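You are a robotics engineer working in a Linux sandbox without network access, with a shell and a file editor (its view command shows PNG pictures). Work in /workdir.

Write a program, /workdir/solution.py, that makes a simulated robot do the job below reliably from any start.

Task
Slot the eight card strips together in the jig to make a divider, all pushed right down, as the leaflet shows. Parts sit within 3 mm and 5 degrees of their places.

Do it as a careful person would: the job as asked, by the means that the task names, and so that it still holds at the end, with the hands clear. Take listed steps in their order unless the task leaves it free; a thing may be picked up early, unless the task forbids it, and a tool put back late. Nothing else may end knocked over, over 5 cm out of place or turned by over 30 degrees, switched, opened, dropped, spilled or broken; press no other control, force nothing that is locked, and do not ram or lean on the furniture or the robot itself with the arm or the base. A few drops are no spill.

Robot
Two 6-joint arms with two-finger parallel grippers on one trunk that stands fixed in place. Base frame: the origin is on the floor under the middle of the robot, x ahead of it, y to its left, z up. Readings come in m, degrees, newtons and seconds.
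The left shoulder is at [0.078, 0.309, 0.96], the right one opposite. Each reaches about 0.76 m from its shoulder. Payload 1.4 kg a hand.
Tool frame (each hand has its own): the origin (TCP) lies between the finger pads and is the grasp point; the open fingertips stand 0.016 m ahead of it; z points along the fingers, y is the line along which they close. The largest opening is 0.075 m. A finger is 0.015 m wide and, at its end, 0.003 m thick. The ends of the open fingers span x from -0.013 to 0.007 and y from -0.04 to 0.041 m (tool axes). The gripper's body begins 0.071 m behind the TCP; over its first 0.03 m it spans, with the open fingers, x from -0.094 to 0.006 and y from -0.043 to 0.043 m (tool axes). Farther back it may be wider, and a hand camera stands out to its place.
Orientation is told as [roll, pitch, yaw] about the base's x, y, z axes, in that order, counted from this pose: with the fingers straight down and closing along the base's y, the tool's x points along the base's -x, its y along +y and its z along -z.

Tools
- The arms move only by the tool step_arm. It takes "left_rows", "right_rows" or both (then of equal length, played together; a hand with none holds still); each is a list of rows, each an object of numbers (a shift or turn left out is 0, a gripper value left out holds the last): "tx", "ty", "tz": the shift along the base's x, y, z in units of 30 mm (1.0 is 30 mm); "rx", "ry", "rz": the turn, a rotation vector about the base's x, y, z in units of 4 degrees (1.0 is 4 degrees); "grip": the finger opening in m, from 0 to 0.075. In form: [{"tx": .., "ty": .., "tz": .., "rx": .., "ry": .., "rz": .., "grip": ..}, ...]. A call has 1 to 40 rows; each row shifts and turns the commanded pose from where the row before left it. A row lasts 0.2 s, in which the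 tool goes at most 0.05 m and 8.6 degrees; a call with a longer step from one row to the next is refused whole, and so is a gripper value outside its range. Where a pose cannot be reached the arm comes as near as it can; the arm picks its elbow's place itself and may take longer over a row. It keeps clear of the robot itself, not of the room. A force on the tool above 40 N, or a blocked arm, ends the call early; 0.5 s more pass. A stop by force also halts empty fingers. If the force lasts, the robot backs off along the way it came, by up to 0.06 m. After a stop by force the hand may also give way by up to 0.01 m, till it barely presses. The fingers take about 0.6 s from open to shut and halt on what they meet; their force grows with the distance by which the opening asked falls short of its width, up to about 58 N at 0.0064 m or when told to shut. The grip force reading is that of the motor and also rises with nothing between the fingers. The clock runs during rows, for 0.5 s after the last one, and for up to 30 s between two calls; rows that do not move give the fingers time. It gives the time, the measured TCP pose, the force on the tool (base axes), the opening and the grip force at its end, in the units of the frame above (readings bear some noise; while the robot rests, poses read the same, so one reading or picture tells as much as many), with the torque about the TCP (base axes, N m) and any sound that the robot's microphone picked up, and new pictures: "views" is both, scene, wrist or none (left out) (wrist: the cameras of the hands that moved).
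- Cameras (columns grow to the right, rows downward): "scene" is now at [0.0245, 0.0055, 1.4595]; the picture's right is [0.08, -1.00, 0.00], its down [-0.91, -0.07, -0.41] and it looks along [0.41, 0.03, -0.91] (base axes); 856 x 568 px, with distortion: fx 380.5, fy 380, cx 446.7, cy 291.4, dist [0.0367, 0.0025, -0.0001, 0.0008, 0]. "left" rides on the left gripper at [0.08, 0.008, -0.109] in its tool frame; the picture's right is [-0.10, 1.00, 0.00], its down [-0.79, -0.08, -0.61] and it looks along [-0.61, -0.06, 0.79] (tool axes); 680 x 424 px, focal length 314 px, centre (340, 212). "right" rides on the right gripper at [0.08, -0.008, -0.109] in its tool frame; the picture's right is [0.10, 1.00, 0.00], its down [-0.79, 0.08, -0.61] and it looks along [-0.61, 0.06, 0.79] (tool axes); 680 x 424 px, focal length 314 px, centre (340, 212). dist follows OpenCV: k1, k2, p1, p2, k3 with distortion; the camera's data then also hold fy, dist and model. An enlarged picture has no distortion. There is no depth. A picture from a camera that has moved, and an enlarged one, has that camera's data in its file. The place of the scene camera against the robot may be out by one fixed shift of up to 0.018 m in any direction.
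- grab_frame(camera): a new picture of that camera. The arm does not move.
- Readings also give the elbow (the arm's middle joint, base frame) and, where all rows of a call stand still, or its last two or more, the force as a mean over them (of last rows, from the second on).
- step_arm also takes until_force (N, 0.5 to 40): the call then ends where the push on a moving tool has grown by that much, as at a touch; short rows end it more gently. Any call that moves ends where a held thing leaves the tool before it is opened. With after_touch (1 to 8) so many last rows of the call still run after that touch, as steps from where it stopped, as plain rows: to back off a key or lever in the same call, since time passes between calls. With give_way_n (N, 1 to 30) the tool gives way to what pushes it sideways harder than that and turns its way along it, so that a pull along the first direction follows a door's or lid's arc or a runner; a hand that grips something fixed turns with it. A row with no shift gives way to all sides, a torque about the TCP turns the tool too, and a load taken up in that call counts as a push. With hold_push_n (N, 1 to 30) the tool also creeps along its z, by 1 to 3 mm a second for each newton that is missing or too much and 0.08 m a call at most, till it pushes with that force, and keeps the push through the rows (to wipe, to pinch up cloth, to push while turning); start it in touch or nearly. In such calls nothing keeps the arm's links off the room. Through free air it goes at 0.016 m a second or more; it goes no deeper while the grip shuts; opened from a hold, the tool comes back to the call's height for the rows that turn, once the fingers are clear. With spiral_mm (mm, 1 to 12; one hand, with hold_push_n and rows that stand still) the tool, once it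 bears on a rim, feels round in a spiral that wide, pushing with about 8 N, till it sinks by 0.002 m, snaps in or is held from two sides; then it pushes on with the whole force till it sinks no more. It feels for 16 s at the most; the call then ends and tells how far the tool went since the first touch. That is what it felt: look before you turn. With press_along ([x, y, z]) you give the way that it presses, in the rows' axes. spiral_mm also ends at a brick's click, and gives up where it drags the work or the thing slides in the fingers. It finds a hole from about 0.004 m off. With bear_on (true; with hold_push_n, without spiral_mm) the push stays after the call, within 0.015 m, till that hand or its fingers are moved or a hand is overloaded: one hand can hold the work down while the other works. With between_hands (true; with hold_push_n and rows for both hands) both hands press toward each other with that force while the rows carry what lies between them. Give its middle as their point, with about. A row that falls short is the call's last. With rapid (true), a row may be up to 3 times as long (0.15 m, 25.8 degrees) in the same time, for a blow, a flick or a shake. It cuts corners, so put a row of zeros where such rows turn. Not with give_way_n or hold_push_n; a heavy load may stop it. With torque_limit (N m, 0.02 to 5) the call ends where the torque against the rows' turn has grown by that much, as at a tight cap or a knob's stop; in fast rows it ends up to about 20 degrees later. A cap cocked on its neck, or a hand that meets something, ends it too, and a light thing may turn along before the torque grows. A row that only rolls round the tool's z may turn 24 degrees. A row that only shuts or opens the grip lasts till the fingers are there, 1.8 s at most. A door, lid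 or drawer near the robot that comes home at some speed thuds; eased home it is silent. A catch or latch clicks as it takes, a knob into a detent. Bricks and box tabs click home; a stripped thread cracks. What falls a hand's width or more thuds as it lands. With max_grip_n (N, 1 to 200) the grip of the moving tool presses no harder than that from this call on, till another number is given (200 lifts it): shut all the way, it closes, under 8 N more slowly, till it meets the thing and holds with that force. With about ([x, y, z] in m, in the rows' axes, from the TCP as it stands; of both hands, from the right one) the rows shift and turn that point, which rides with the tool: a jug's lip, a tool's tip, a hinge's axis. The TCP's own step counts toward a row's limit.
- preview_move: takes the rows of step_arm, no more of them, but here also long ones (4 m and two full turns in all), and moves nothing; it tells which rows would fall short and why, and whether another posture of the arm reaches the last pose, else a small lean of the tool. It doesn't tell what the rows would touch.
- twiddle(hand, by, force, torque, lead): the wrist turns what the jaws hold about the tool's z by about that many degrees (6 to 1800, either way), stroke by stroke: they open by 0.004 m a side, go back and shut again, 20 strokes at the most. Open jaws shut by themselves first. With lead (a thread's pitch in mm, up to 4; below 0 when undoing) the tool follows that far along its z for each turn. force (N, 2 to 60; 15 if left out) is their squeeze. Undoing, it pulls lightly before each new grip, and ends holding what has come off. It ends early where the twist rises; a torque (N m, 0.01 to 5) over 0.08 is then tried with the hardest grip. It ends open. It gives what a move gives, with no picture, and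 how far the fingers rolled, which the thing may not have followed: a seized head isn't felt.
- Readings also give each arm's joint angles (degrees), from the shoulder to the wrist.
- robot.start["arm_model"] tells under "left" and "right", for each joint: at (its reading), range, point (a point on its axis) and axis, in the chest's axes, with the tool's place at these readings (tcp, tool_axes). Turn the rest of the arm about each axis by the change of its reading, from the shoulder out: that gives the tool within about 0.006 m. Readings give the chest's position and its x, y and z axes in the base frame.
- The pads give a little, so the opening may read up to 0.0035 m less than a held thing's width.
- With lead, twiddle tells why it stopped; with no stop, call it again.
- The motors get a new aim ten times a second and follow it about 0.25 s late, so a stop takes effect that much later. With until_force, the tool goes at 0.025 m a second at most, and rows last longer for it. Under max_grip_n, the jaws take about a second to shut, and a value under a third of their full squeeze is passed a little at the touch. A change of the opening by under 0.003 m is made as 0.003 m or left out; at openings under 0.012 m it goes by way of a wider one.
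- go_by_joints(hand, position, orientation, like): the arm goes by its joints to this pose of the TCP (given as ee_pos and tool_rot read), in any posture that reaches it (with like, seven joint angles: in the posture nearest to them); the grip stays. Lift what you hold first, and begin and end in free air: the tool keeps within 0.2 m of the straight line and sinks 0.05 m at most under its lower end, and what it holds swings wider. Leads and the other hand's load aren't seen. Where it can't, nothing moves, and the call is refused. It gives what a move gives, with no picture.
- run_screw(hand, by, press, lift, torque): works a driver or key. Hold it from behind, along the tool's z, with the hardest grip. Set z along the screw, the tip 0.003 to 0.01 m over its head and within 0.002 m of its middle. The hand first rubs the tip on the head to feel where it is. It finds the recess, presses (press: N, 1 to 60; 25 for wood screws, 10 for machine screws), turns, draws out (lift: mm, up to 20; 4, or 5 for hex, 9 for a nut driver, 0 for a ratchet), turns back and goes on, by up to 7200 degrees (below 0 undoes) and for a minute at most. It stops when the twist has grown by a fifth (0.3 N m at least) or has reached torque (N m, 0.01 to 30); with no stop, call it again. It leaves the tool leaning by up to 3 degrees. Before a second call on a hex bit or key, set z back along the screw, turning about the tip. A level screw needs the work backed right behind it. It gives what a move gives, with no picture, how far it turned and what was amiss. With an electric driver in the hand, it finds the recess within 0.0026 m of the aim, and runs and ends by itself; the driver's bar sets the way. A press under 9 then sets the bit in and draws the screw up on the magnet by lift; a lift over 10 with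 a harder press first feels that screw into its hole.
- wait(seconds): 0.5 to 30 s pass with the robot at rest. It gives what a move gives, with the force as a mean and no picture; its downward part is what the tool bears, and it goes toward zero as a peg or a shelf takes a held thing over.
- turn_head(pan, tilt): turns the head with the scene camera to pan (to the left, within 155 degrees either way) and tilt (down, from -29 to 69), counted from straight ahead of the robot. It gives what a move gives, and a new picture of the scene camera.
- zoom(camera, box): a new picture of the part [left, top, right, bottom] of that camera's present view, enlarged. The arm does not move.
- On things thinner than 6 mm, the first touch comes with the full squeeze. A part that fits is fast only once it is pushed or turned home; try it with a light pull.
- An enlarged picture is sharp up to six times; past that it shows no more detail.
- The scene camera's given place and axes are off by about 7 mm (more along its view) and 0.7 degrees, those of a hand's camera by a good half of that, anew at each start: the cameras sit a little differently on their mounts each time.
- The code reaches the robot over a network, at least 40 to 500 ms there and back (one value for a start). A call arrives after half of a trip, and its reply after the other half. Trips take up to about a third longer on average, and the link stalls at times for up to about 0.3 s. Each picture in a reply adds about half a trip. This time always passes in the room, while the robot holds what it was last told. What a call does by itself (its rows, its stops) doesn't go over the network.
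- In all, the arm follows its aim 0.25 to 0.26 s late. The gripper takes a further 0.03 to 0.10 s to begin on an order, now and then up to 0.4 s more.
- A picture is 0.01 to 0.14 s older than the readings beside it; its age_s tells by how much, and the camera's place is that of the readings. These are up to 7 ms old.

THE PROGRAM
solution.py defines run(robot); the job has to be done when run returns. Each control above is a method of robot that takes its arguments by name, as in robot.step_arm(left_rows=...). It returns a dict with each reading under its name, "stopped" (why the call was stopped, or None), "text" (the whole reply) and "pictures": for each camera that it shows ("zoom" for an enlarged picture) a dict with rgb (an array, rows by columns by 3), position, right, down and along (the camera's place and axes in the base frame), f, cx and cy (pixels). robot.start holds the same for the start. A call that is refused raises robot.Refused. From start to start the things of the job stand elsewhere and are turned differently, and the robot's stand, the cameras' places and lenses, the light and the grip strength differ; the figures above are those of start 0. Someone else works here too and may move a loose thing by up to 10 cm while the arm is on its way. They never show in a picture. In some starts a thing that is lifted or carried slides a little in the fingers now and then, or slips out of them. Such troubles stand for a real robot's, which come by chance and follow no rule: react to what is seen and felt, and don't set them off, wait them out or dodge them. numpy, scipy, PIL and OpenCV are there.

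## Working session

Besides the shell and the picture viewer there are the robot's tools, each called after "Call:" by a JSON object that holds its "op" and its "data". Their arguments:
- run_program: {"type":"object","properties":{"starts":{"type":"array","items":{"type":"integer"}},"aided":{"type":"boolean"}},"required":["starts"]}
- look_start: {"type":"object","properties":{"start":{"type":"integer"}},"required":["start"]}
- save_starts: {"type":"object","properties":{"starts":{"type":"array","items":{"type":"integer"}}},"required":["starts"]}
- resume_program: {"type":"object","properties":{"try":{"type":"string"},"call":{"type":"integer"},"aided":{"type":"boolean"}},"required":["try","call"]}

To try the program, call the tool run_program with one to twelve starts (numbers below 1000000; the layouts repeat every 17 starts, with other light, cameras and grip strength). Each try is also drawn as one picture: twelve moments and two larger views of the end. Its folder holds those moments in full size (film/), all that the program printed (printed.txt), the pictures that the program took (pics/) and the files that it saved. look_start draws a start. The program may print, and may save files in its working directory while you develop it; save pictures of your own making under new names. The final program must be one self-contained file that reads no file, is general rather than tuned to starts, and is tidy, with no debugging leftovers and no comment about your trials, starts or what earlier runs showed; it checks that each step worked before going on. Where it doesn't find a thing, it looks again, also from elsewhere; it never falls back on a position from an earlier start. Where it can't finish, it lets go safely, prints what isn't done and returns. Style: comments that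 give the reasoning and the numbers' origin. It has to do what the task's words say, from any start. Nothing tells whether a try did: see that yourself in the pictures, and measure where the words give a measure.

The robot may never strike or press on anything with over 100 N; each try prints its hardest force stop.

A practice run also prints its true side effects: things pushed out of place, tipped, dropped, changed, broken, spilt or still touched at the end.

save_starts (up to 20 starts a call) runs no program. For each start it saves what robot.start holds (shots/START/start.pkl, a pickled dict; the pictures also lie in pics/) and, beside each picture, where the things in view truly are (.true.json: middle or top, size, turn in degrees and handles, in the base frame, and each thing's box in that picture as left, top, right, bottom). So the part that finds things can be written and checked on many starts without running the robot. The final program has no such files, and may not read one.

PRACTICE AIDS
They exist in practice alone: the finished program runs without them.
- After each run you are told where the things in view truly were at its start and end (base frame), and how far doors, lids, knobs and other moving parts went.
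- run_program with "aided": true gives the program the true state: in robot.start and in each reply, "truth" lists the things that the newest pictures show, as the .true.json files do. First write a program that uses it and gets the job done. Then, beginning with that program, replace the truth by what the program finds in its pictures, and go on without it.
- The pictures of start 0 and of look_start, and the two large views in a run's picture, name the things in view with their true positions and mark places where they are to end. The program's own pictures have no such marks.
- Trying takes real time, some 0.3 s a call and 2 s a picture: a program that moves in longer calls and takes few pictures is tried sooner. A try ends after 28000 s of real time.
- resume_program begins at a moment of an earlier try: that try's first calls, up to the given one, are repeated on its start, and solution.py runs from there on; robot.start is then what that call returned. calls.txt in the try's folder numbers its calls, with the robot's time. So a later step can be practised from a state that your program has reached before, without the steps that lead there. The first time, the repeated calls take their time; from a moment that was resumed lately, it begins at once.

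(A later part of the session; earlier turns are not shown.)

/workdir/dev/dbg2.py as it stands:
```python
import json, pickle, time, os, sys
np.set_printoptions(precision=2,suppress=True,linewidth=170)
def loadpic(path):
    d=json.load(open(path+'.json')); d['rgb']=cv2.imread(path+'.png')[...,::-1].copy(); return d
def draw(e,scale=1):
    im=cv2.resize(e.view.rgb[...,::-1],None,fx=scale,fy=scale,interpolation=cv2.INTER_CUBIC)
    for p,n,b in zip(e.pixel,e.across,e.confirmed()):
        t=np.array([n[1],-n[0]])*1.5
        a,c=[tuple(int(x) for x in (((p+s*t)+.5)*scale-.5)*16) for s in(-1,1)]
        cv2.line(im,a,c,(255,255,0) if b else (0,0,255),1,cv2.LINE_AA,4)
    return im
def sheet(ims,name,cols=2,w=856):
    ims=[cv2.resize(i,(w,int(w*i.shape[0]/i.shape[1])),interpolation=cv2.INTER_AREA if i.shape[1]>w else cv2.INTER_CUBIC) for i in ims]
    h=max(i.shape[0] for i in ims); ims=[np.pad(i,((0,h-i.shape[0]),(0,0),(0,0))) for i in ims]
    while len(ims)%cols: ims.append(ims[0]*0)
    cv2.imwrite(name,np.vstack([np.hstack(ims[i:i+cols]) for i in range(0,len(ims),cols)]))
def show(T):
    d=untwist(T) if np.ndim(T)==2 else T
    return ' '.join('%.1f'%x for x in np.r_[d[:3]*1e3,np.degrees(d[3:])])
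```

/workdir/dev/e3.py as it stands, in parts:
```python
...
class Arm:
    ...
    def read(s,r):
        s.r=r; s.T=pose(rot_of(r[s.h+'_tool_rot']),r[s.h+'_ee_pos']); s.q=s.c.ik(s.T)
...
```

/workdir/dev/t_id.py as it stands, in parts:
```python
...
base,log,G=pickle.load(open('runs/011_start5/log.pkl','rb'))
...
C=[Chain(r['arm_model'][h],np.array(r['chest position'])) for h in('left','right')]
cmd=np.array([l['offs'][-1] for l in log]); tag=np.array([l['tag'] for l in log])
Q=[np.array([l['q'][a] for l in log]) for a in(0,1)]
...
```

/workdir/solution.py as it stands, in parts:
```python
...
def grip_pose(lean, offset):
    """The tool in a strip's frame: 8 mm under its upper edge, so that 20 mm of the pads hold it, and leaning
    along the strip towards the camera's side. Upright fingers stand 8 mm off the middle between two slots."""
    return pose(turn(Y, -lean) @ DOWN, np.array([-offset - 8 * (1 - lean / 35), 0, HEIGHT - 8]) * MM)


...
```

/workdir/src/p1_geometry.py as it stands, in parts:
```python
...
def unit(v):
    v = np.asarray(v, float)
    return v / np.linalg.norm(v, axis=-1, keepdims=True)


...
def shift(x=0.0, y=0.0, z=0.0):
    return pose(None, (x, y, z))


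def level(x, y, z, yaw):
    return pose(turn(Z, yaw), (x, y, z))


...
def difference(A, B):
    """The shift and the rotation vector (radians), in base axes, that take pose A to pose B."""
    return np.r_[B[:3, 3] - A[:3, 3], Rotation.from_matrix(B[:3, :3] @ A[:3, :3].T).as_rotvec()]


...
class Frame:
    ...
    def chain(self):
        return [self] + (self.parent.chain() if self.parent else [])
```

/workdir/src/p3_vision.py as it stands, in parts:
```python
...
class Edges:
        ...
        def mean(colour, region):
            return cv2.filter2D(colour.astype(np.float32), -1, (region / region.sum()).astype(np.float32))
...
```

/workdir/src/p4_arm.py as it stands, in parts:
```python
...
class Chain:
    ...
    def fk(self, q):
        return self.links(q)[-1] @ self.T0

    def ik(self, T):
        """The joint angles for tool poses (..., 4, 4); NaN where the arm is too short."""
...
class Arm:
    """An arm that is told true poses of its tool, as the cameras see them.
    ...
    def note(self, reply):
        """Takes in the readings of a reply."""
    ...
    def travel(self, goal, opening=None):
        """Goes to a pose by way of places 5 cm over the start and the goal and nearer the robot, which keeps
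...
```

```bash
cd /workdir && cat > dev/t_id3.py <<'E'
__name__='x'; exec(open('dev/t_id.py').read())
for a in(0,1):
    T=C[a].fk(base[a]); out=unit((T[:3,3]-C[a].point[0])*[1,1,0]); B=np.array([out,np.cross(Z,out),Z])
    def cart(q): d=difference(T,C[a].fk(base[a]+q)@shift(z=.048)); return np.r_[B@d[:3]*1e3,np.degrees(B@d[3:])]
    J=np.array([cart(e)-cart(0*e) for e in np.eye(6)]); print(J.T)
    for d in range(4):
        i=np.flatnonzero(tag=='dither%d'%d); e=np.array([cart(Q[a][k])-cart(cmd[k]) for k in i])
        arc=e[:,0]-e[:,2]*J[1,0]/J[1,2]
        print(d,'mean',e.mean(0),'sd',e.std(0),'radial on arc %.2f'%arc.std())
    i=np.flatnonzero(tag=='hold'); print(np.array([cart(Q[a][k])-cart(Q[a][k-1]) for k in i]))
E
python dev/t_id3.py
```

```text
[[-0.17 -2.31 -6.15 -5.07  0.02 -0.37]
 [-7.63 -0.   -0.   -0.    3.76 -0.67]
 [ 0.   -7.26 -4.71 -0.45 -0.08  0.  ]
 [ 0.   -0.   -0.   -0.    0.97 -0.23]
 [-0.    1.    1.    1.    0.    0.13]
 [-1.    0.    0.    0.    0.23  0.97]]
0 mean [-1.12  0.42 -2.51 -0.03  0.37  0.04] sd [1.51 0.5  2.21 0.09 0.34 0.05] radial on arc 1.08
1 mean [-0.69  0.13 -1.3  -0.07  0.18  0.08] sd [1.62 1.11 2.84 0.15 0.38 0.22] radial on arc 1.64
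2 mean [-1.97 -0.44 -3.44  0.02  0.5   0.07] sd [1.24 0.7  1.45 0.07 0.2  0.09] radial on arc 1.08
3 mean [-2.45  0.15 -4.26  0.05  0.52  0.1 ] sd [1.64 0.99 3.42 0.12 0.46 0.13] radial on arc 1.04
[[-0.87 -0.81  0.58 -0.2   0.23 -0.07]
 [-1.59  0.71 -0.38  0.19  0.35  0.3 ]
 [-2.15 -0.19 -0.05 -0.12  0.4   0.43]
 [-0.65  0.04  0.18  0.05  0.09 -0.  ]
 [-0.13 -0.21 -0.2  -0.   -0.   -0.1 ]
 [-3.28  0.3  -2.39  0.03  0.44  0.15]
 [ 0.15  0.97 -0.02  0.22 -0.01  0.15]
 [ 2.52 -0.22  0.41  0.09 -0.63 -0.6 ]
 [-0.33  1.94  0.1  -0.01 -0.01  0.5 ]
 [ 0.24  0.06 -0.08 -0.05 -0.09 -0.  ]
 [ 0.13 -1.75  0.37 -0.57 -0.02  0.27]
 [ 0.39  0.3   0.12  0.11 -0.18 -0.45]]
[[-0.05 -2.32 -6.52 -5.02 -0.11  0.2 ]
 [ 5.62  0.07  0.19  0.15 -3.74  0.74]
 [ 0.   -5.25 -3.35  0.79 -0.13 -0.  ]
 [ 0.    0.03  0.03  0.03 -1.    0.  ]
 [-0.    1.    1.    1.    0.03 -0.  ]
 [ 1.    0.    0.    0.   -0.   -1.  ]]
0 mean [-1.93  0.43 -0.65  0.02  0.37 -0.02] sd [0.88 0.48 0.9  0.07 0.19 0.09] radial on arc 0.68
1 mean [-2.02 -0.04 -0.03  0.    0.28 -0.06] sd [1.38 0.91 1.99 0.17 0.37 0.17] radial on arc 1.25
2 mean [-2.94  0.44 -1.49 -0.09  0.46  0.09] sd [0.92 0.63 0.9  0.04 0.15 0.11] radial on arc 1.14
3 mean [-3.3   0.31 -1.51 -0.07  0.49 -0.08] sd [1.63 0.59 1.65 0.1  0.33 0.18] radial on arc 1.45
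[[-0.35  0.18  0.8   0.12  0.07 -0.  ]
 [-1.92 -0.47  0.31 -0.29  0.49 -0.39]
 [-1.16  0.5   0.21  0.18  0.26 -0.2 ]
 [-0.54 -0.17  0.6   0.03  0.1   0.  ]
 [-0.04 -0.19 -0.1   0.   -0.    0.4 ]
 [-1.03 -0.43  0.3  -0.17  0.15 -0.3 ]
 [-0.31 -1.57  0.01 -0.58  0.15 -0.3 ]
 [ 3.37 -0.15  0.8  -0.05 -0.61  0.3 ]
 [ 0.22 -0.36  0.4   0.   -0.   -0.3 ]
 [ 0.07 -0.12 -0.    0.    0.   -0.  ]
 [ 0.79  2.67 -0.09  0.68 -0.17 -0.6 ]
 [ 0.24 -0.59  0.8   0.07 -0.12  0.5 ]]
```

```bash
cd /workdir && cat > dev/e5.py <<'E'
import pickle
def run(robot):
    arms=[Arm(robot,'left'),Arm(robot,'right')]; rng=np.random.default_rng(int(robot.start['left_ee_pos'][0]*1e4)); log=[]
    A0=np.array([.45,1.2,1.1,-1.,.7,.7]); A1=np.array([.5,1.6,1.3,-1.1,.8,.9])
    V=[(A0,[1,1,-1,-1,1,1,-1,-1,0],0),(A1,[1,1,-1,-1,1,1,-1,-1,0],0),(A1,[1.2,1.2,-1.1,-1.1,.9,.9,-.7,-.7,0],0),(A0,[1,1,1,-1,-1,-1,0],0),
       (A0*[1,0,1,1,1,1],[1,1,-1,-1,1,1,-1,-1,0],1.5),(A1*[1,1,-1,-1,1,1],[1.2,1.2,-1.1,-1.1,.9,.9,-.7,-.7,0],0)]
    def move(frm,to,bias,v):
        A,pat,lead=V[v]; kw={}
        for a,f,t,b in zip(arms,frm,to,bias):
            rows=[]; qa,qb=a.chain.ik(f),a.chain.ik(t)
            for k,s in enumerate(pat):
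                aim=a.chain.fk(qa+(qb-qa)*min(1,(k+1)/4)+b+A*s+np.eye(6)[1]*lead*np.sign((qb-a.q)[1])*(s!=0)*(abs((qb-a.q)[1])>.3))
                d=difference(a.command,aim)/np.r_[[.03]*3,[np.radians(4)]*3]; a.command=aim
                rows.append(dict(zip(('tx','ty','tz','rx','ry','rz'),d.tolist())))
            kw[a.name+'_rows']=rows
        r=robot.step_arm(**kw,rapid=True) if max(np.linalg.norm(list(x.values())[:3])/1.6 for v in kw.values() for x in v)>1 else robot.step_arm(**kw)
        for a in arms: a.note(r)
    for G in([level(.42,.13,.88,-60)@grip_pose(15,0),level(.36,-.22,.88,0)@grip_pose(0,0)],[level(.36,.2,.88,-80)@grip_pose(0,0),level(.45,-.17,.88,10)@grip_pose(25,0)]):
        for a,g in zip(arms,G): a.travel(g)
        for v in rng.permutation(len(V)):
            bias=[np.zeros(6),np.zeros(6)]; cur=[a.read for a in arms]
            H=[shift(*rng.normal(size=3)*.003)@g for g in G]
            for k,(dz,gain) in enumerate(((0,.8),(0,.5),(-.006,.3),(-.012,.3),(-.018,.3),(-.024,.3))):
                to=[shift(z=dz)@h for h in H]; move(cur,to,bias,v); cur=to
                for i,a in enumerate(arms):
                    log.append((v,k,i,to[i],a.read,a.q-a.chain.ik(to[i]),bias[i].copy())); bias[i]-=gain*(a.q-a.chain.ik(to[i]))
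    pickle.dump(log,open('log.pkl','wb'))
E
cat src/p1_geometry.py src/p2_shapes.py src/p3_vision.py src/p4_arm.py src/p5_job.py dev/e5.py > solution.py
```

```text
(no output)
```

Call:
{"op": "run_program", "data": {"starts": [0,3,13,14], "aided": true}}

```text
start 0: the program ran to its end; ended at 207 s after 76 calls; force stops 0; side effects: none; picture: runs/012_start0/film.png
truly, at the start (base frame, m): 
truly, at the end (base frame, m):

start 3: the program ran to its end; ended at 203 s after 76 calls; force stops 0; side effects: none; picture: runs/012_start3/film.png
truly, at the start (base frame, m): 
truly, at the end (base frame, m):

start 13: the program ran to its end; ended at 182 s after 76 calls; force stops 0; side effects: none; picture: runs/012_start13/film.png
truly, at the start (base frame, m): 
truly, at the end (base frame, m):

start 14: the program ran to its end; ended at 196 s after 76 calls; force stops 0; side effects: none; picture: runs/012_start14/film.png
truly, at the start (base frame, m): 
truly, at the end (base frame, m):
```

```bash
cd /workdir; cat > dev/t_id4.py <<'E'
for f in('src/p1_geometry','src/p2_shapes','src/p3_vision','src/p4_arm','dev/dbg2'): exec(open(f+'.py').read())
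import glob
L=sum((pickle.load(open(f,'rb')) for f in glob.glob(sys.argv[1]+'_*/log.pkl')),[])
D={}
for v,k,i,G,T,dq,b in L:
    out=unit((G[:3,3]-[.06,.3*(1-2*i),0])*[1,1,0]); B=np.array([out,np.cross(Z,out),Z])
    d=difference(G@shift(z=.048),T@shift(z=.048)); D.setdefault((v,min(k,2)),[]).append(np.r_[B@d[:3]*1e3,np.degrees(B@d[3:]),dq])
for key in sorted(D):
    e=np.array(D[key]); h=np.hypot(e[:,0],e[:,1])
    print(key,len(e),'rms',np.sqrt((e[:,:6]**2).mean(0)),'mean',e[:,:3].mean(0),'dq',np.sqrt((e[:,6:]**2).mean(0)),'h50/90/max %.1f %.1f %.1f'%tuple(np.percentile(h,[50,90,100])))
for v in sorted({l[0] for l in L}): 
    b=np.array([l[6] for l in L if l[0]==v and l[1]==2]); print(v,b.mean(0),b.std(0))
E
python dev/t_id4.py runs/012; ls -la --time-style=full-iso runs/012_*/log.pkl
```

```text
(np.int64(0), 0) 16 rms [1.75 1.06 2.29 0.13 0.37 0.15] mean [-1.38  0.27 -1.75] dq [0.15 0.26 0.37 0.22 0.15 0.19] h50/90/max 2.1 2.7 3.0
(np.int64(0), 1) 16 rms [0.97 0.8  1.44 0.08 0.3  0.12] mean [-0.49 -0.1  -0.08] dq [0.13 0.26 0.28 0.27 0.09 0.19] h50/90/max 1.2 1.8 2.1
(np.int64(0), 2) 64 rms [1.21 0.79 1.61 0.09 0.23 0.09] mean [-0.11 -0.21  0.69] dq [0.11 0.2  0.32 0.24 0.09 0.13] h50/90/max 1.1 2.2 3.9
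(np.int64(1), 0) 16 rms [1.74 0.82 1.49 0.09 0.18 0.22] mean [-0.79  0.12  0.2 ] dq [0.15 0.31 0.5  0.29 0.09 0.25] h50/90/max 1.7 2.7 3.0
(np.int64(1), 1) 16 rms [1.46 0.99 1.93 0.1  0.23 0.13] mean [-0.17 -0.08 -0.3 ] dq [0.17 0.23 0.49 0.31 0.09 0.21] h50/90/max 1.2 2.9 3.3
(np.int64(1), 2) 64 rms [1.34 0.67 1.4  0.07 0.18 0.13] mean [-0.19 -0.05  0.06] dq [0.11 0.27 0.4  0.26 0.08 0.13] h50/90/max 1.0 2.2 4.6
(np.int64(2), 0) 16 rms [1.47 0.55 1.36 0.09 0.29 0.16] mean [-1.16 -0.2  -1.11] dq [0.1  0.2  0.36 0.2  0.11 0.15] h50/90/max 1.6 2.3 2.5
(np.int64(2), 1) 16 rms [1.54 0.92 1.22 0.06 0.22 0.12] mean [-0.12  0.17  0.49] dq [0.14 0.25 0.46 0.33 0.06 0.13] h50/90/max 1.5 2.7 3.0
(np.int64(2), 2) 64 rms [1.37 0.6  1.42 0.07 0.24 0.1 ] mean [-0.68  0.1  -0.55] dq [0.1  0.2  0.31 0.22 0.07 0.12] h50/90/max 1.1 2.2 4.4
(np.int64(3), 0) 16 rms [1.57 1.35 2.03 0.16 0.29 0.23] mean [0.47 0.03 1.37] dq [0.21 0.27 0.46 0.34 0.19 0.32] h50/90/max 2.0 2.9 3.9
(np.int64(3), 1) 16 rms [2.08 1.01 2.32 0.11 0.47 0.17] mean [-1.36 -0.07 -1.52] dq [0.16 0.26 0.43 0.29 0.12 0.15] h50/90/max 1.7 2.9 5.7
(np.int64(3), 2) 64 rms [1.42 0.86 1.38 0.09 0.26 0.12] mean [-0.53 -0.04  0.33] dq [0.13 0.21 0.28 0.25 0.08 0.16] h50/90/max 1.2 2.5 3.5
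(np.int64(4), 0) 16 rms [1.44 0.67 1.99 0.12 0.27 0.13] mean [-0.9  -0.07 -0.03] dq [0.12 0.35 0.39 0.22 0.13 0.13] h50/90/max 1.4 2.1 3.2
(np.int64(4), 1) 16 rms [1.36 0.48 3.51 0.08 0.73 0.1 ] mean [-0.98  0.1  -2.1 ] dq [0.09 0.7  0.23 0.25 0.09 0.13] h50/90/max 1.2 2.2 2.8
(np.int64(4), 2) 64 rms [1.1  0.52 2.38 0.07 0.44 0.08] mean [-0.46  0.16 -0.36] dq [0.08 0.43 0.24 0.24 0.07 0.08] h50/90/max 1.0 1.9 2.4
(np.int64(5), 0) 16 rms [0.91 0.99 1.52 0.11 0.23 0.19] mean [ 0.51 -0.07 -0.92] dq [0.16 0.21 0.33 0.42 0.1  0.16] h50/90/max 1.1 1.9 2.5
(np.int64(5), 1) 16 rms [1.91 0.57 1.76 0.07 0.42 0.1 ] mean [-1.7   0.11 -1.23] dq [0.11 0.21 0.26 0.2  0.08 0.13] h50/90/max 1.5 3.0 3.7
(np.int64(5), 2) 64 rms [1.3  0.44 0.78 0.07 0.26 0.09] mean [-0.69  0.04 -0.13] dq [0.07 0.14 0.19 0.28 0.07 0.1 ] h50/90/max 0.8 2.5 3.2
0 [-0.02 -0.12 -0.15 -0.07  0.05  0.07] [0.12 0.22 0.21 0.15 0.13 0.13]
1 [-0.01  0.07 -0.07 -0.09  0.04  0.13] [0.12 0.24 0.33 0.21 0.07 0.16]
2 [-0.04 -0.01 -0.13 -0.04  0.01  0.05] [0.09 0.17 0.23 0.15 0.11 0.12]
3 [ 0.05 -0.02  0.12 -0.19  0.11  0.13] [0.14 0.21 0.29 0.16 0.08 0.21]
4 [-0.01 -0.05 -0.17 -0.02  0.05  0.06] [0.09 0.15 0.23 0.15 0.11 0.11]
5 [-0.08 -0.05 -0.24  0.21 -0.04  0.01] [0.09 0.13 0.19 0.16 0.05 0.11]
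-rw-r--r-- 1 agent agent 70583 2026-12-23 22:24:49.790687633 +0000 runs/012_start0/log.pkl
-rw-r--r-- 1 agent agent 70583 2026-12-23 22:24:24.554677227 +0000 runs/012_start13/log.pkl
-rw-r--r-- 1 agent agent 70583 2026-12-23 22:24:38.275496037 +0000 runs/012_start14/log.pkl
-rw-r--r-- 1 agent agent 70583 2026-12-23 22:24:53.578434327 +0000 runs/012_start3/log.pkl
```

```bash
cd /workdir && tail -32 runs/010_start2/log.txt | cut -c1-200; grep -v "look.*grey" runs/010_start5/log.txt | sed -n 98,150p | cut -c1-200
```

```text
[172 297] look 36 right jig 0.49(696)/0.52(1287) fing 0.65(124)/0.47(96) dtool 8.4 -4.6 1.9 -0.9 0.4 0.2 | dstand [-0.0,0.0] -0.0
[172 297] plan upper 82.5 3 1 1 0 0.08580928140952032
[175 304] look 37 right grey 0.62(730)/0.73(1090) fing 0.64(125)/0.52(98) dtool -0.2 0.5 0.3 0.3 -0.1 0.3 | dstand [-0.0,-0.0] -0.0
[178 306] look 38 right grey 0.65(735)/0.73(1080) fing 0.56(125)/0.53(97) dtool 1.1 -0.3 -0.6 0.1 0.0 0.1 | dstand [0.0,0.0] 0.0
[180 311] settle 2 -0.2 -0.6 -0.3 -0.1 -0.1 0.1
[182 311] look 39 right grey 0.61(670)/0.73(1051) fing 0.44(125)/0.38(93) dtool 1.2 0.0 -0.2 0.0 -0.2 -0.0 | dstand [0.0,-0.0] 0.0
[183 314] gripped 0.0012 [-1.8  0.3  0.3] err [ 0.55  0.39  1.48  3.12 -1.29 -2.68] [5.3,5.5,1.7]
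[184 316] lifted 0.0012 [-0.5  0.3 -1.2] err [ 0.55  0.39  1.48  3.12 -1.29 -2.68] [5.3,5.5,1.7]
[187 324] look 40 right jig 0.39(737)/0.42(1043) fing 0.58(109)/0.02(65) dtool -12.6 -9.2 0.3 -0.5 -0.0 0.1 | dstand [-0.0,0.0] 0.0 | held 0.95(57)/0.44(75) 1.0 -0.0 -0.1 0.0 0.4 -0.1
[191 332] settle 4 21.6 23.1 11.8 5.9 -5.6 -0.1
[193 332] look 41 right jig 0.26(564)/0.36(1256) fing 0.53(109)/0.00(68) dtool 0.5 3.0 6.4 -0.3 0.7 0.4 | dstand [0.1,-0.1] -0.0 | held 0.96(79)/0.02(56) 0.2 -0.0 -0.8 -0.1 -0.5 0.1
[193 332] miss [[27.3,30.1,71.9],[26.4,30.2,90.3]]
[197 341] settle 4 -9.0 -11.1 4.8 -2.0 1.7 0.0
[199 341] look 42 right jig 0.38(740)/0.40(1105) fing 0.59(109)/0.03(63) dtool -2.3 0.6 -5.4 0.4 -0.1 -0.3 | dstand [-0.0,0.0] 0.0 | held 0.93(59)/0.55(56) 0.0 0.4 0.6 0.4 -0.2 -0.0
[199 341] miss [[-12.7,-10.7,64.9],[-12.8,-12.0,60.1]]
[202 347] !! step_arm ['right hand out of reach, approached as far as the arm can: row 3 (row 3: joint 4 at its end (1 is at the shoulder); short by 0.019 m and 6.0 degrees)']
[203 348] !! step_arm ['right hand out of reach, approached as far as the arm can: row 1 (row 1: joint 4 at its end (1 is at the shoulder); short by 0.019 m and 6.0 degrees)']
[203 348] settle 4 -15.1 -14.5 -12.6 -2.5 3.5 0.0
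[205 348] look 43 right jig 0.40(796)/0.38(994) fing 0.58(110)/0.05(62) dtool 1.0 -2.5 -0.3 0.7 -0.4 -0.0 | dstand [-0.6,-2.4] -0.4 | held 0.95(57)/0.59(68) -0.7 -0.7 -2.7 -0.9 -0.7 0.1
[205 348] miss [[-17.7,-17.5,51.0],[-17.9,-15.8,42.7]]
[206 350] !! step_arm ['right hand out of reach, approached as far as the arm can: row 1 (row 1: joint 4 at its end (1 is at the shoulder); short by 0.018 m and 5.0 degrees)']
[206 350]   down 52 [[-26.0,-30.6,54.1],[-26.5,-28.9,41.4]] [ 7.2  6.4 -0.5]
[207 353]   down 43 [[-26.0,-31.0,54.3],[-26.5,-30.6,40.5]] [7.  4.8 1.9]
[208 357]   down 34 [[-26.2,-30.6,52.0],[-26.7,-30.2,38.9]] [4.6 5.5 3.8]
[209 361]   down 25 [[-25.2,-27.7,42.3],[-25.6,-27.3,29.6]] [2.5 3.6 1.7]
[210 365]   down 16 [[-25.5,-26.6,35.6],[-25.9,-26.1,23.3]] [5.5 5.7 3.9]
[211 369]   down 7 [[-24.7,-27.0,34.6],[-25.1,-26.9,22.2]] [4.1 4.9 5.3]
[212 373]   down 0 [[-24.9,-26.7,33.3],[-25.3,-27.2,21.3]] [2.9 3.7 8.5]
[213 377]   down -3 [[-25.0,-28.4,33.1],[-25.4,-26.9,21.0]] [3.9 4.4 8.7]
[214 382]   down -6 [[-25.9,-28.0,31.7],[-26.2,-27.4,20.6]] [4.1 3.7 9.5]
[216 382] look 44 right jig 0.35(792)/0.49(1062) fing 0.61(109)/0.02(63) dtool 1.7 3.8 3.0 -0.3 -0.3 -0.0 | dstand [-8.1,-6.6] 0.2 | held 0.95(59)/0.55(67) 0.3 0.5 2.5 0.7 0.3 0.1
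[216 382] miss [[-15.2,-17.2,37.1],[-15.5,-17.1,25.9]]
[161 241] look 34 left jig 0.68(498)/0.76(489) fing 0.58(99)/0.30(23) dtool 0.1 0.6 -0.4 -0.3 0.1 -0.1 | dstand [0.0,0.1] 0.0
[161 241] miss [[0.0,0.4,0.6],[0.0,0.2,0.6]]
[168 260] look 36 right jig 0.57(715)/0.73(1185) fing 0.65(129)/0.53(62) dtool -9.2 -5.7 -0.3 -1.0 -0.1 -0.2 | dstand [0.0,0.0] -0.0
[168 260] plan upper 82.5 3 0 1 2 0.10302430024933718
[175 272] settle 1 0.6 -0.8 0.7 -0.2 -0.2 0.0
[178 274] gripped 0.0011 [2.9 0.7 1.1] err [-0.47  0.11 -0.65 -1.2   1.22  2.91] [10.3,-11.9,-2.5]
[179 276] lifted 0.0011 [2.8 0.3 0. ] err [-0.47  0.11 -0.65 -1.2   1.22  2.91] [10.3,-11.9,-2.5]
[182 283] look 40 right jig 0.66(596)/0.71(1118) fing 0.61(104)/0.33(64) dtool -4.0 -3.6 -3.4 -0.2 -0.3 -0.2 | dstand [-0.0,0.0] 0.0 | held 0.99(67)/0.40(47) -0.6 0.0 0.4 0.5 -0.1 0.1
[186 291] settle 4 -1.5 -1.1 -1.5 -0.3 0.3 -0.1
[188 291] look 41 right jig 0.67(589)/0.73(1040) fing 0.62(104)/0.32(62) dtool 1.1 0.3 -0.0 -0.1 -0.0 -0.1 | dstand [0.0,-0.0] -0.0 | held 0.97(66)/0.33(43) 0.3 0.0 0.1 0.0 0.0 -0.0
[188 291] miss [[-0.5,-0.9,61.8],[-0.5,-1.4,60.7]]
[192 299] settle 4 -0.1 -0.6 -2.6 -0.3 0.2 -0.1
[194 299] look 42 right jig 0.66(598)/0.73(1035) fing 0.59(104)/0.31(62) dtool -0.2 -0.2 -0.1 -0.1 0.1 -0.1 | dstand [-0.0,-0.0] -0.0 | held 0.97(67)/0.33(43) 0.2 -0.0 0.1 0.0 -0.1 -0.0
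[194 299] miss [[-0.5,-0.9,60.4],[-0.5,-1.4,59.6]]
[198 307] settle 4 0.8 0.2 -0.9 -0.0 -0.1 -0.1
[200 307] look 43 right jig 0.66(598)/0.73(1054) fing 0.61(104)/0.32(62) dtool -0.0 0.3 -0.1 0.0 0.0 0.1 | dstand [0.0,-0.0] -0.0 | held 0.94(67)/0.30(46) 0.1 0.0 0.1 0.0 -0.1 -0.0
[200 307] miss [[0.8,0.5,61.6],[0.8,0.4,62.0]]
[201 310]   down 52 [[-1.4,-1.1,48.9],[-1.4,-0.9,48.3]] [ 0.1 -0.1 -0.5]
[202 312]   down 43 [[-0.6,-0.1,41.8],[-0.6,0.1,41.9]] [-2.3 -1.8 -0.7]
[203 315]   down 34 [[-0.1,-0.6,33.0],[-0.1,-0.7,33.1]] [-1.  -1.6 -0.2]
[204 317]   down 25 [[-1.1,-1.1,25.1],[-1.1,-1.2,24.9]] [-1.  -0.3  1.4]
[205 319]   down 16 [[-1.0,-1.1,24.5],[-1.0,-1.2,24.6]] [-2.5 -2.5  3.2]
[206 322]   down 7 [[-1.4,-0.5,23.6],[-1.4,-0.6,24.4]] [-2.1 -2.5  7. ]
[207 325]   down 0 [[-1.1,-1.0,23.4],[-1.1,-0.8,24.2]] [-0.1  0.9 10.6]
[208 328]   down -3 [[-0.9,-0.7,22.9],[-0.9,-0.8,24.2]] [-1.9 -1.3 10.4]
[209 331]   down -6 [[-0.7,-1.0,22.5],[-0.7,-1.1,24.2]] [-0.2  0.9 12.5]
[211 331] look 44 right jig 0.62(588)/0.71(980) fing 0.33(104)/0.25(59) dtool -0.5 -0.4 1.8 0.2 0.1 0.1 | dstand [-0.1,0.1] 0.1 | held 0.87(67)/0.26(27) 0.0 0.0 0.1 -0.1 -0.1 -0.1
[211 331] miss [[-1.0,-1.2,24.4],[-1.1,-1.5,26.0]]
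[216 337] look 45 right jig 0.56(725)/0.55(1120) fing 0.58(103)/0.40(81) dtool 2.0 0.0 -1.2 -0.0 1.3 0.1 | dstand [0.1,-0.0] -0.0
[216 337] miss [[-0.6,-0.1,0.3],[-0.6,0.6,0.6]]
[216 337] plan upper 27.5 2 0 1 0 0.05127477189297615
[226 355] settle 4 -1.3 -0.5 0.5 -0.1 -0.0 0.0
[229 357] gripped 0.0011 [ 0.  -0.2  0.7] err [-0.15 -0.31 -0.41 -0.96  1.22  3.4 ] [12.7,-15.1,-5.0]
[230 360] lifted 0.0011 [ 0.9  0.7 -0.3] err [-0.15 -0.31 -0.41 -0.96  1.22  3.4 ] [12.7,-15.1,-5.0]
[233 366] look 49 right jig 0.56(629)/0.59(1445) fing 0.50(104)/0.21(72) dtool 3.4 1.1 -0.6 -0.4 1.3 -0.4 | dstand [-0.0,-0.1] -0.1 | held 0.98(50)/0.57(40) 1.8 -0.0 2.7 0.7 1.5 0.2
[237 374] settle 4 -0.8 -1.1 0.3 -0.2 0.3 -0.0
[239 374] look 50 right jig 0.50(682)/0.64(1421) fing 0.47(103)/0.28(65) dtool -1.6 -0.5 0.2 0.0 -0.7 0.2 | dstand [-0.1,0.1] 0.0 | held 0.94(50)/0.69(29) 0.3 -0.1 1.2 -0.0 0.1 0.0
[239 374] miss [[-1.8,-2.1,64.0],[-1.8,-1.6,65.1]]
[241 378] settle 2 -0.0 0.5 0.9 0.1 -0.0 0.1
[243 378] look 51 right jig 0.52(683)/0.62(1425) fing 0.48(103)/0.27(64) dtool 0.0 0.9 -0.4 -0.1 0.1 -0.0 | dstand [-0.1,-0.0] -0.0 | held 0.94(50)/0.76(34) -0.5 -0.2 1.5 -0.0 0.3 -0.0
[243 378] miss [[-0.5,1.0,65.4],[-0.5,1.2,64.1]]
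[246 384] settle 3 -0.3 0.4 -2.5 -0.0 0.2 -0.1
[248 384] look 52 right jig 0.53(682)/0.62(1419) fing 0.45(102)/0.27(64) dtool -0.1 0.1 -0.1 -0.1 0.1 0.1 | dstand [-0.0,-0.0] -0.0 | held 0.94(52)/0.65(31) 0.9 -0.1 1.2 -0.0 0.3 0.0
[248 384] miss [[0.4,0.2,62.3],[0.4,0.3,60.3]]
[249 387]   down 52 [[0.6,1.5,51.0],[0.6,1.3,51.1]] [-0.4  0.9  0.1]
[250 390]   down 43 [[0.9,0.5,42.0],[0.9,0.6,42.6]] [-1.1 -0.9 -0.1]
[251 392]   down 34 [[0.5,1.3,32.8],[0.5,1.7,33.5]] [-1.8 -0.3  0. ]
[252 394]   down 25 [[0.9,1.5,26.2],[0.9,1.6,26.8]] [-0.2  0.4  2.2]
[253 396]   down 16 [[1.1,1.3,25.8],[1.1,1.4,26.4]] [0.1 0.9 5.5]
[254 399]   down 7 [[1.2,1.6,25.2],[1.2,1.7,25.8]] [-2.4 -0.7  8.6]
[255 402]   down 0 [[0.7,1.4,23.1],[0.7,1.5,24.4]] [-2.5 -0.8 10.8]
[256 405]   down -3 [[0.5,1.1,22.3],[0.5,1.2,23.9]] [-2.3 -1.  10.8]
[257 408]   down -6 [[0.4,1.2,22.1],[0.4,1.3,23.7]] [-2.4 -1.  12.3]
```

```bash
cd /workdir; ls; ls src dev runs; wc -l src/*.py dev/hook.py; cat build.sh; cat src/p1_geometry.py src/p2_shapes.py
```

```text
__pycache__
build.sh
dev
pics
runs
shots
solution.py
src
start0
view
dev:
F.json
P.json
base.py
dbg.py
dbg2.py
e1.py
e2.py
e3.py
e4.py
e5.py
geo.py
hook.py
kin.py
t_cal.py
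t_det.py
t_fin.py
t_id.py
t_id2.py
t_id3.py
t_id4.py
t_kin.py
t_reach.py
t_reach2.py
t_v1.py
t_v2.py
vis.py

runs:
001_start0
003_start0
004_start1
005_start2
006_start19
006_start2
007_start19
007_start2
008_start2
009_start2
010_start2
010_start5
011_start5
012_start0
012_start13
012_start14
012_start3

src:
p1_geometry.py
p2_shapes.py
p3_vision.py
p4_arm.py
p5_job.py
  102 src/p1_geometry.py
  111 src/p2_shapes.py
  281 src/p3_vision.py
  219 src/p4_arm.py
  201 src/p5_job.py
   36 dev/hook.py
  950 total
#!/bin/bash
cd /workdir
cat src/p1_geometry.py src/p2_shapes.py src/p3_vision.py src/p4_arm.py src/p5_job.py dev/hook.py > solution.py
python -m py_compile solution.py && echo built
"""Slots eight card strips together in a jig to make a divider.

The strips with their slots up go into the jig's rails first, then those with their slots down go
across them. The arms know their own pose only to a centimetre and some degrees, and a slot's mouth
forgives under 3 mm, so each grip and each entry is lined up by sight: solid models of the jig, the
racks, the strips and the fingers are fitted to the edges in the head's and the hand's pictures.

Poses are 4 x 4 matrices in metres in the base frame; angles are in degrees; shapes are given in mm.
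"""
from collections import namedtuple
from itertools import product

import cv2
import numpy as np
from scipy.ndimage import gaussian_filter1d
from scipy.spatial.transform import Rotation

MM = 1e-3
X, Y, Z = np.eye(3)


class Trouble(Exception):
    """A step has not worked; the text says what was seen or felt."""


# ---------------------------------------------------------------------------------------------------
# Poses
# ---------------------------------------------------------------------------------------------------

def unit(v):
    v = np.asarray(v, float)
    return v / np.linalg.norm(v, axis=-1, keepdims=True)


def wrap(degrees):
    return (degrees + 180.0) % 360.0 - 180.0


def pose(R=None, p=(0, 0, 0)):
    T = np.eye(4)
    if R is not None:
        T[:3, :3] = R
    T[:3, 3] = p
    return T


def turn(axis, degrees):
    return Rotation.from_rotvec(axis * np.radians(degrees)).as_matrix()


def shift(x=0.0, y=0.0, z=0.0):
    return pose(None, (x, y, z))


def level(x, y, z, yaw):
    return pose(turn(Z, yaw), (x, y, z))


def yaw_of(T):
    return np.degrees(np.arctan2(T[1, 0], T[0, 0]))


def inv(T):
    return pose(T[:3, :3].T, -T[:3, :3].T @ T[:3, 3])


def carry(T, points):
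    return np.asarray(points) @ T[:3, :3].T + T[:3, 3]


def twist(d):
    """The pose of a shift d[:3] and a rotation vector d[3:] (radians)."""
    return pose(Rotation.from_rotvec(d[3:]).as_matrix(), d[:3])


def untwist(T):
    return np.r_[T[:3, 3], Rotation.from_matrix(T[:3, :3]).as_rotvec()]


def difference(A, B):
    """The shift and the rotation vector (radians), in base axes, that take pose A to pose B."""
    return np.r_[B[:3, 3] - A[:3, 3], Rotation.from_matrix(B[:3, :3] @ A[:3, :3].T).as_rotvec()]


def moved(T, d):
    """Pose T after such a difference."""
    return pose(Rotation.from_rotvec(d[3:]).as_matrix() @ T[:3, :3], T[:3, 3] + d[:3])


class Frame:
    """A pose relative to a parent frame, with the convex pieces of the body that it carries."""

    def __init__(self, T, parent=None, shape=()):
        self.T, self.parent, self.shape = np.array(T, float), parent, shape

    def world(self):
        return self.T if self.parent is None else self.parent.world() @ self.T

    def chain(self):
        return [self] + (self.parent.chain() if self.parent else [])


# ---------------------------------------------------------------------------------------------------
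# Shapes and colours, measured in the cameras' pictures
# ---------------------------------------------------------------------------------------------------

TABLE = 0.74                                # height of the table top
COLOURS = dict(table=(200, 196, 190), wood=(170, 126, 72), card=(160, 122, 72), green=(58, 104, 68),
               blue=(48, 74, 116), grey=(92, 92, 96), finger=(62, 61, 60))
SLOTS = (-82.5, -27.5, 27.5, 82.5)          # along a strip, and along the jig's rails
RACK_SLOTS = (-66.0, -22.0, 22.0, 66.0)
HALF_LENGTH, HEIGHT = 95.5, 55.7            # of a strip
PLATE, RAIL_TOP = 18.0, 46.0                # the jig's floor and the top of its rails over the table
RACK_FLOOR, RACK_TOP = 8.7, 29.0            # where strips stand in a rack, and the top of its combs
JIG_SIZE, RACK_SIZE = (113.7, 107.5), (109.7, 94.7)     # half sizes of the bases


class Piece:
    """A convex solid between two polygons with matching corners (mm)."""

    def __init__(self, first, second, material):
        n = len(first)
        self.vertices = V = np.vstack([first, second]) * MM
        ring = [(i, (i + 1) % n) for i in range(n)]
        self.edges = np.array(ring + [(a + n, b + n) for a, b in ring] + [(i, i + n) for i in range(n)])
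        a, b, c = V[np.array([(a, b, a + n) for a, b in ring] + [(0, 1, 2), (n, n + 1, n + 2)]).T]
        normals = unit(np.cross(b - a, c - a))
        self.normals = normals * np.sign(((a - V.mean(0)) * normals).sum(1))[:, None]
        self.offsets = (self.normals * a).sum(1)
        self.material = list(COLOURS).index(material)


def prism(outline, axis, lo, hi, material):
    return Piece(*(np.insert(np.array(outline, float), axis, h, 1) for h in (lo, hi)), material)


def box(x0, x1, y0, y1, z0, z1, material):
    return prism([(x0, y0), (x1, y0), (x1, y1), (x0, y1)], 2, z0, z1, material)


def comb(slots, gap, end, root, top, bevel, end_bevel=None):
    """Outlines of the teeth between slots of half width gap; a bevel is (width, height)."""
    outlines = []
    for a, b in zip([-end] + [s + gap for s in slots], [s - gap for s in slots] + [end]):
        (wa, ha), (wb, hb) = (end_bevel if end_bevel and abs(side) == end else bevel for side in (a, b))
        outlines.append([(a, root), (b, root), (b, top - hb), (b - wb, top), (a + wa, top), (a, top - ha)])
    return outlines


def jig_shape():
    """Origin on the table under the middle; x runs from rail to rail, as the lower strips do."""
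    x, y = JIG_SIZE
    pieces = [box(-x, x, -y, y, 0, PLATE, 'wood')]
    for s in (-1, 1):
        wall = [(96 * s, PLATE), (110 * s, PLATE), (110 * s, RAIL_TOP), (99 * s, RAIL_TOP), (96 * s, 40.2)]
        pieces.append(prism(wall, 1, -103.8, 103.8, 'green'))
        pieces += [prism(tooth, 0, 86.5 * s, 96 * s, 'green') for tooth in comb(SLOTS, 1.7, 103.8, PLATE, 40, (2.15, 4.2))]
    return pieces


def rack_shape(felt):
    """Origin on the table under the middle; x runs along the strips."""
    x, y = RACK_SIZE
    pieces = [box(-x, x, -y, y, 0, 7.8, 'wood'), box(3.6 - x, x - 3.6, 3.6 - y, y - 3.6, 6.8, 8.1, felt)]
    for middle in (-55, 55):
        pieces += [prism(tooth, 0, middle - 8.1, middle + 8.1, 'wood') for tooth in comb(RACK_SLOTS, 1.83, 88, 7.8, RACK_TOP, (2, 6.5))]
    return pieces


def strip_shape(slots_up):
    """Origin at the middle of the lower edge; x runs along the strip, y through it."""
    root, x = HEIGHT - 28.7, HALF_LENGTH
    outlines = [[(-x, root), (x, root), (x, 1), (x - 1, 0), (1 - x, 0), (-x, 1)]]
    outlines += comb(SLOTS, 1.6, x, root, HEIGHT, (2.3, 6.3), (1.2, 2.3))
    return [prism([(u, z if slots_up else HEIGHT - z) for u, z in o], 1, -1.13, 1.13, 'card') for o in outlines]


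def finger_shape(side):
    """A finger in the tool's axes with its pad on y = 0, from cuts across it: (z, back x, outer y)."""
    cuts = [(12.4, -2.8, 2.1), (2, -15.2, 4.2), (-10, -25.1, 5.9), (-24, -36.2, 11.1), (-44, -44, 19.7), (-54, -52, 23.5)]
    outlines = []
    for z, back, outer in cuts:
        inner = (0.11 - 0.0417 * z) * side      # the pads lean together towards the tips
        outlines.append([(back, inner, z), (7.9, inner, z), (7.9, outer * side, z), (back, outer * side, z)])
    return [Piece(a, b, 'finger') for a, b in zip(outlines, outlines[1:])]


LOWER, UPPER = 'lower', 'upper'
STRIP_SHAPES = {LOWER: strip_shape(True), UPPER: strip_shape(False)}


class Strip(Frame):
    def __init__(self, kind, T, parent):
        super().__init__(T, parent, STRIP_SHAPES[kind])
        self.kind = kind


class Stand(Frame):
    """The jig or a rack, with the strips that stand in it."""

    def __init__(self, name, T):
        super().__init__(T, None, jig_shape() if name == 'jig' else rack_shape(name))
        self.name, self.strips = name, []
        self.size = np.array(JIG_SIZE if name == 'jig' else RACK_SIZE) * MM

    def bodies(self):
        return [self] + self.strips

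    def corners(self, margin=0.0, heights=(0.0,)):
        x, y = self.size + margin
        return np.array([(a * x, b * y, z) for z in heights for a, b in ((-1, -1), (1, -1), (1, 1), (-1, 1))])
```

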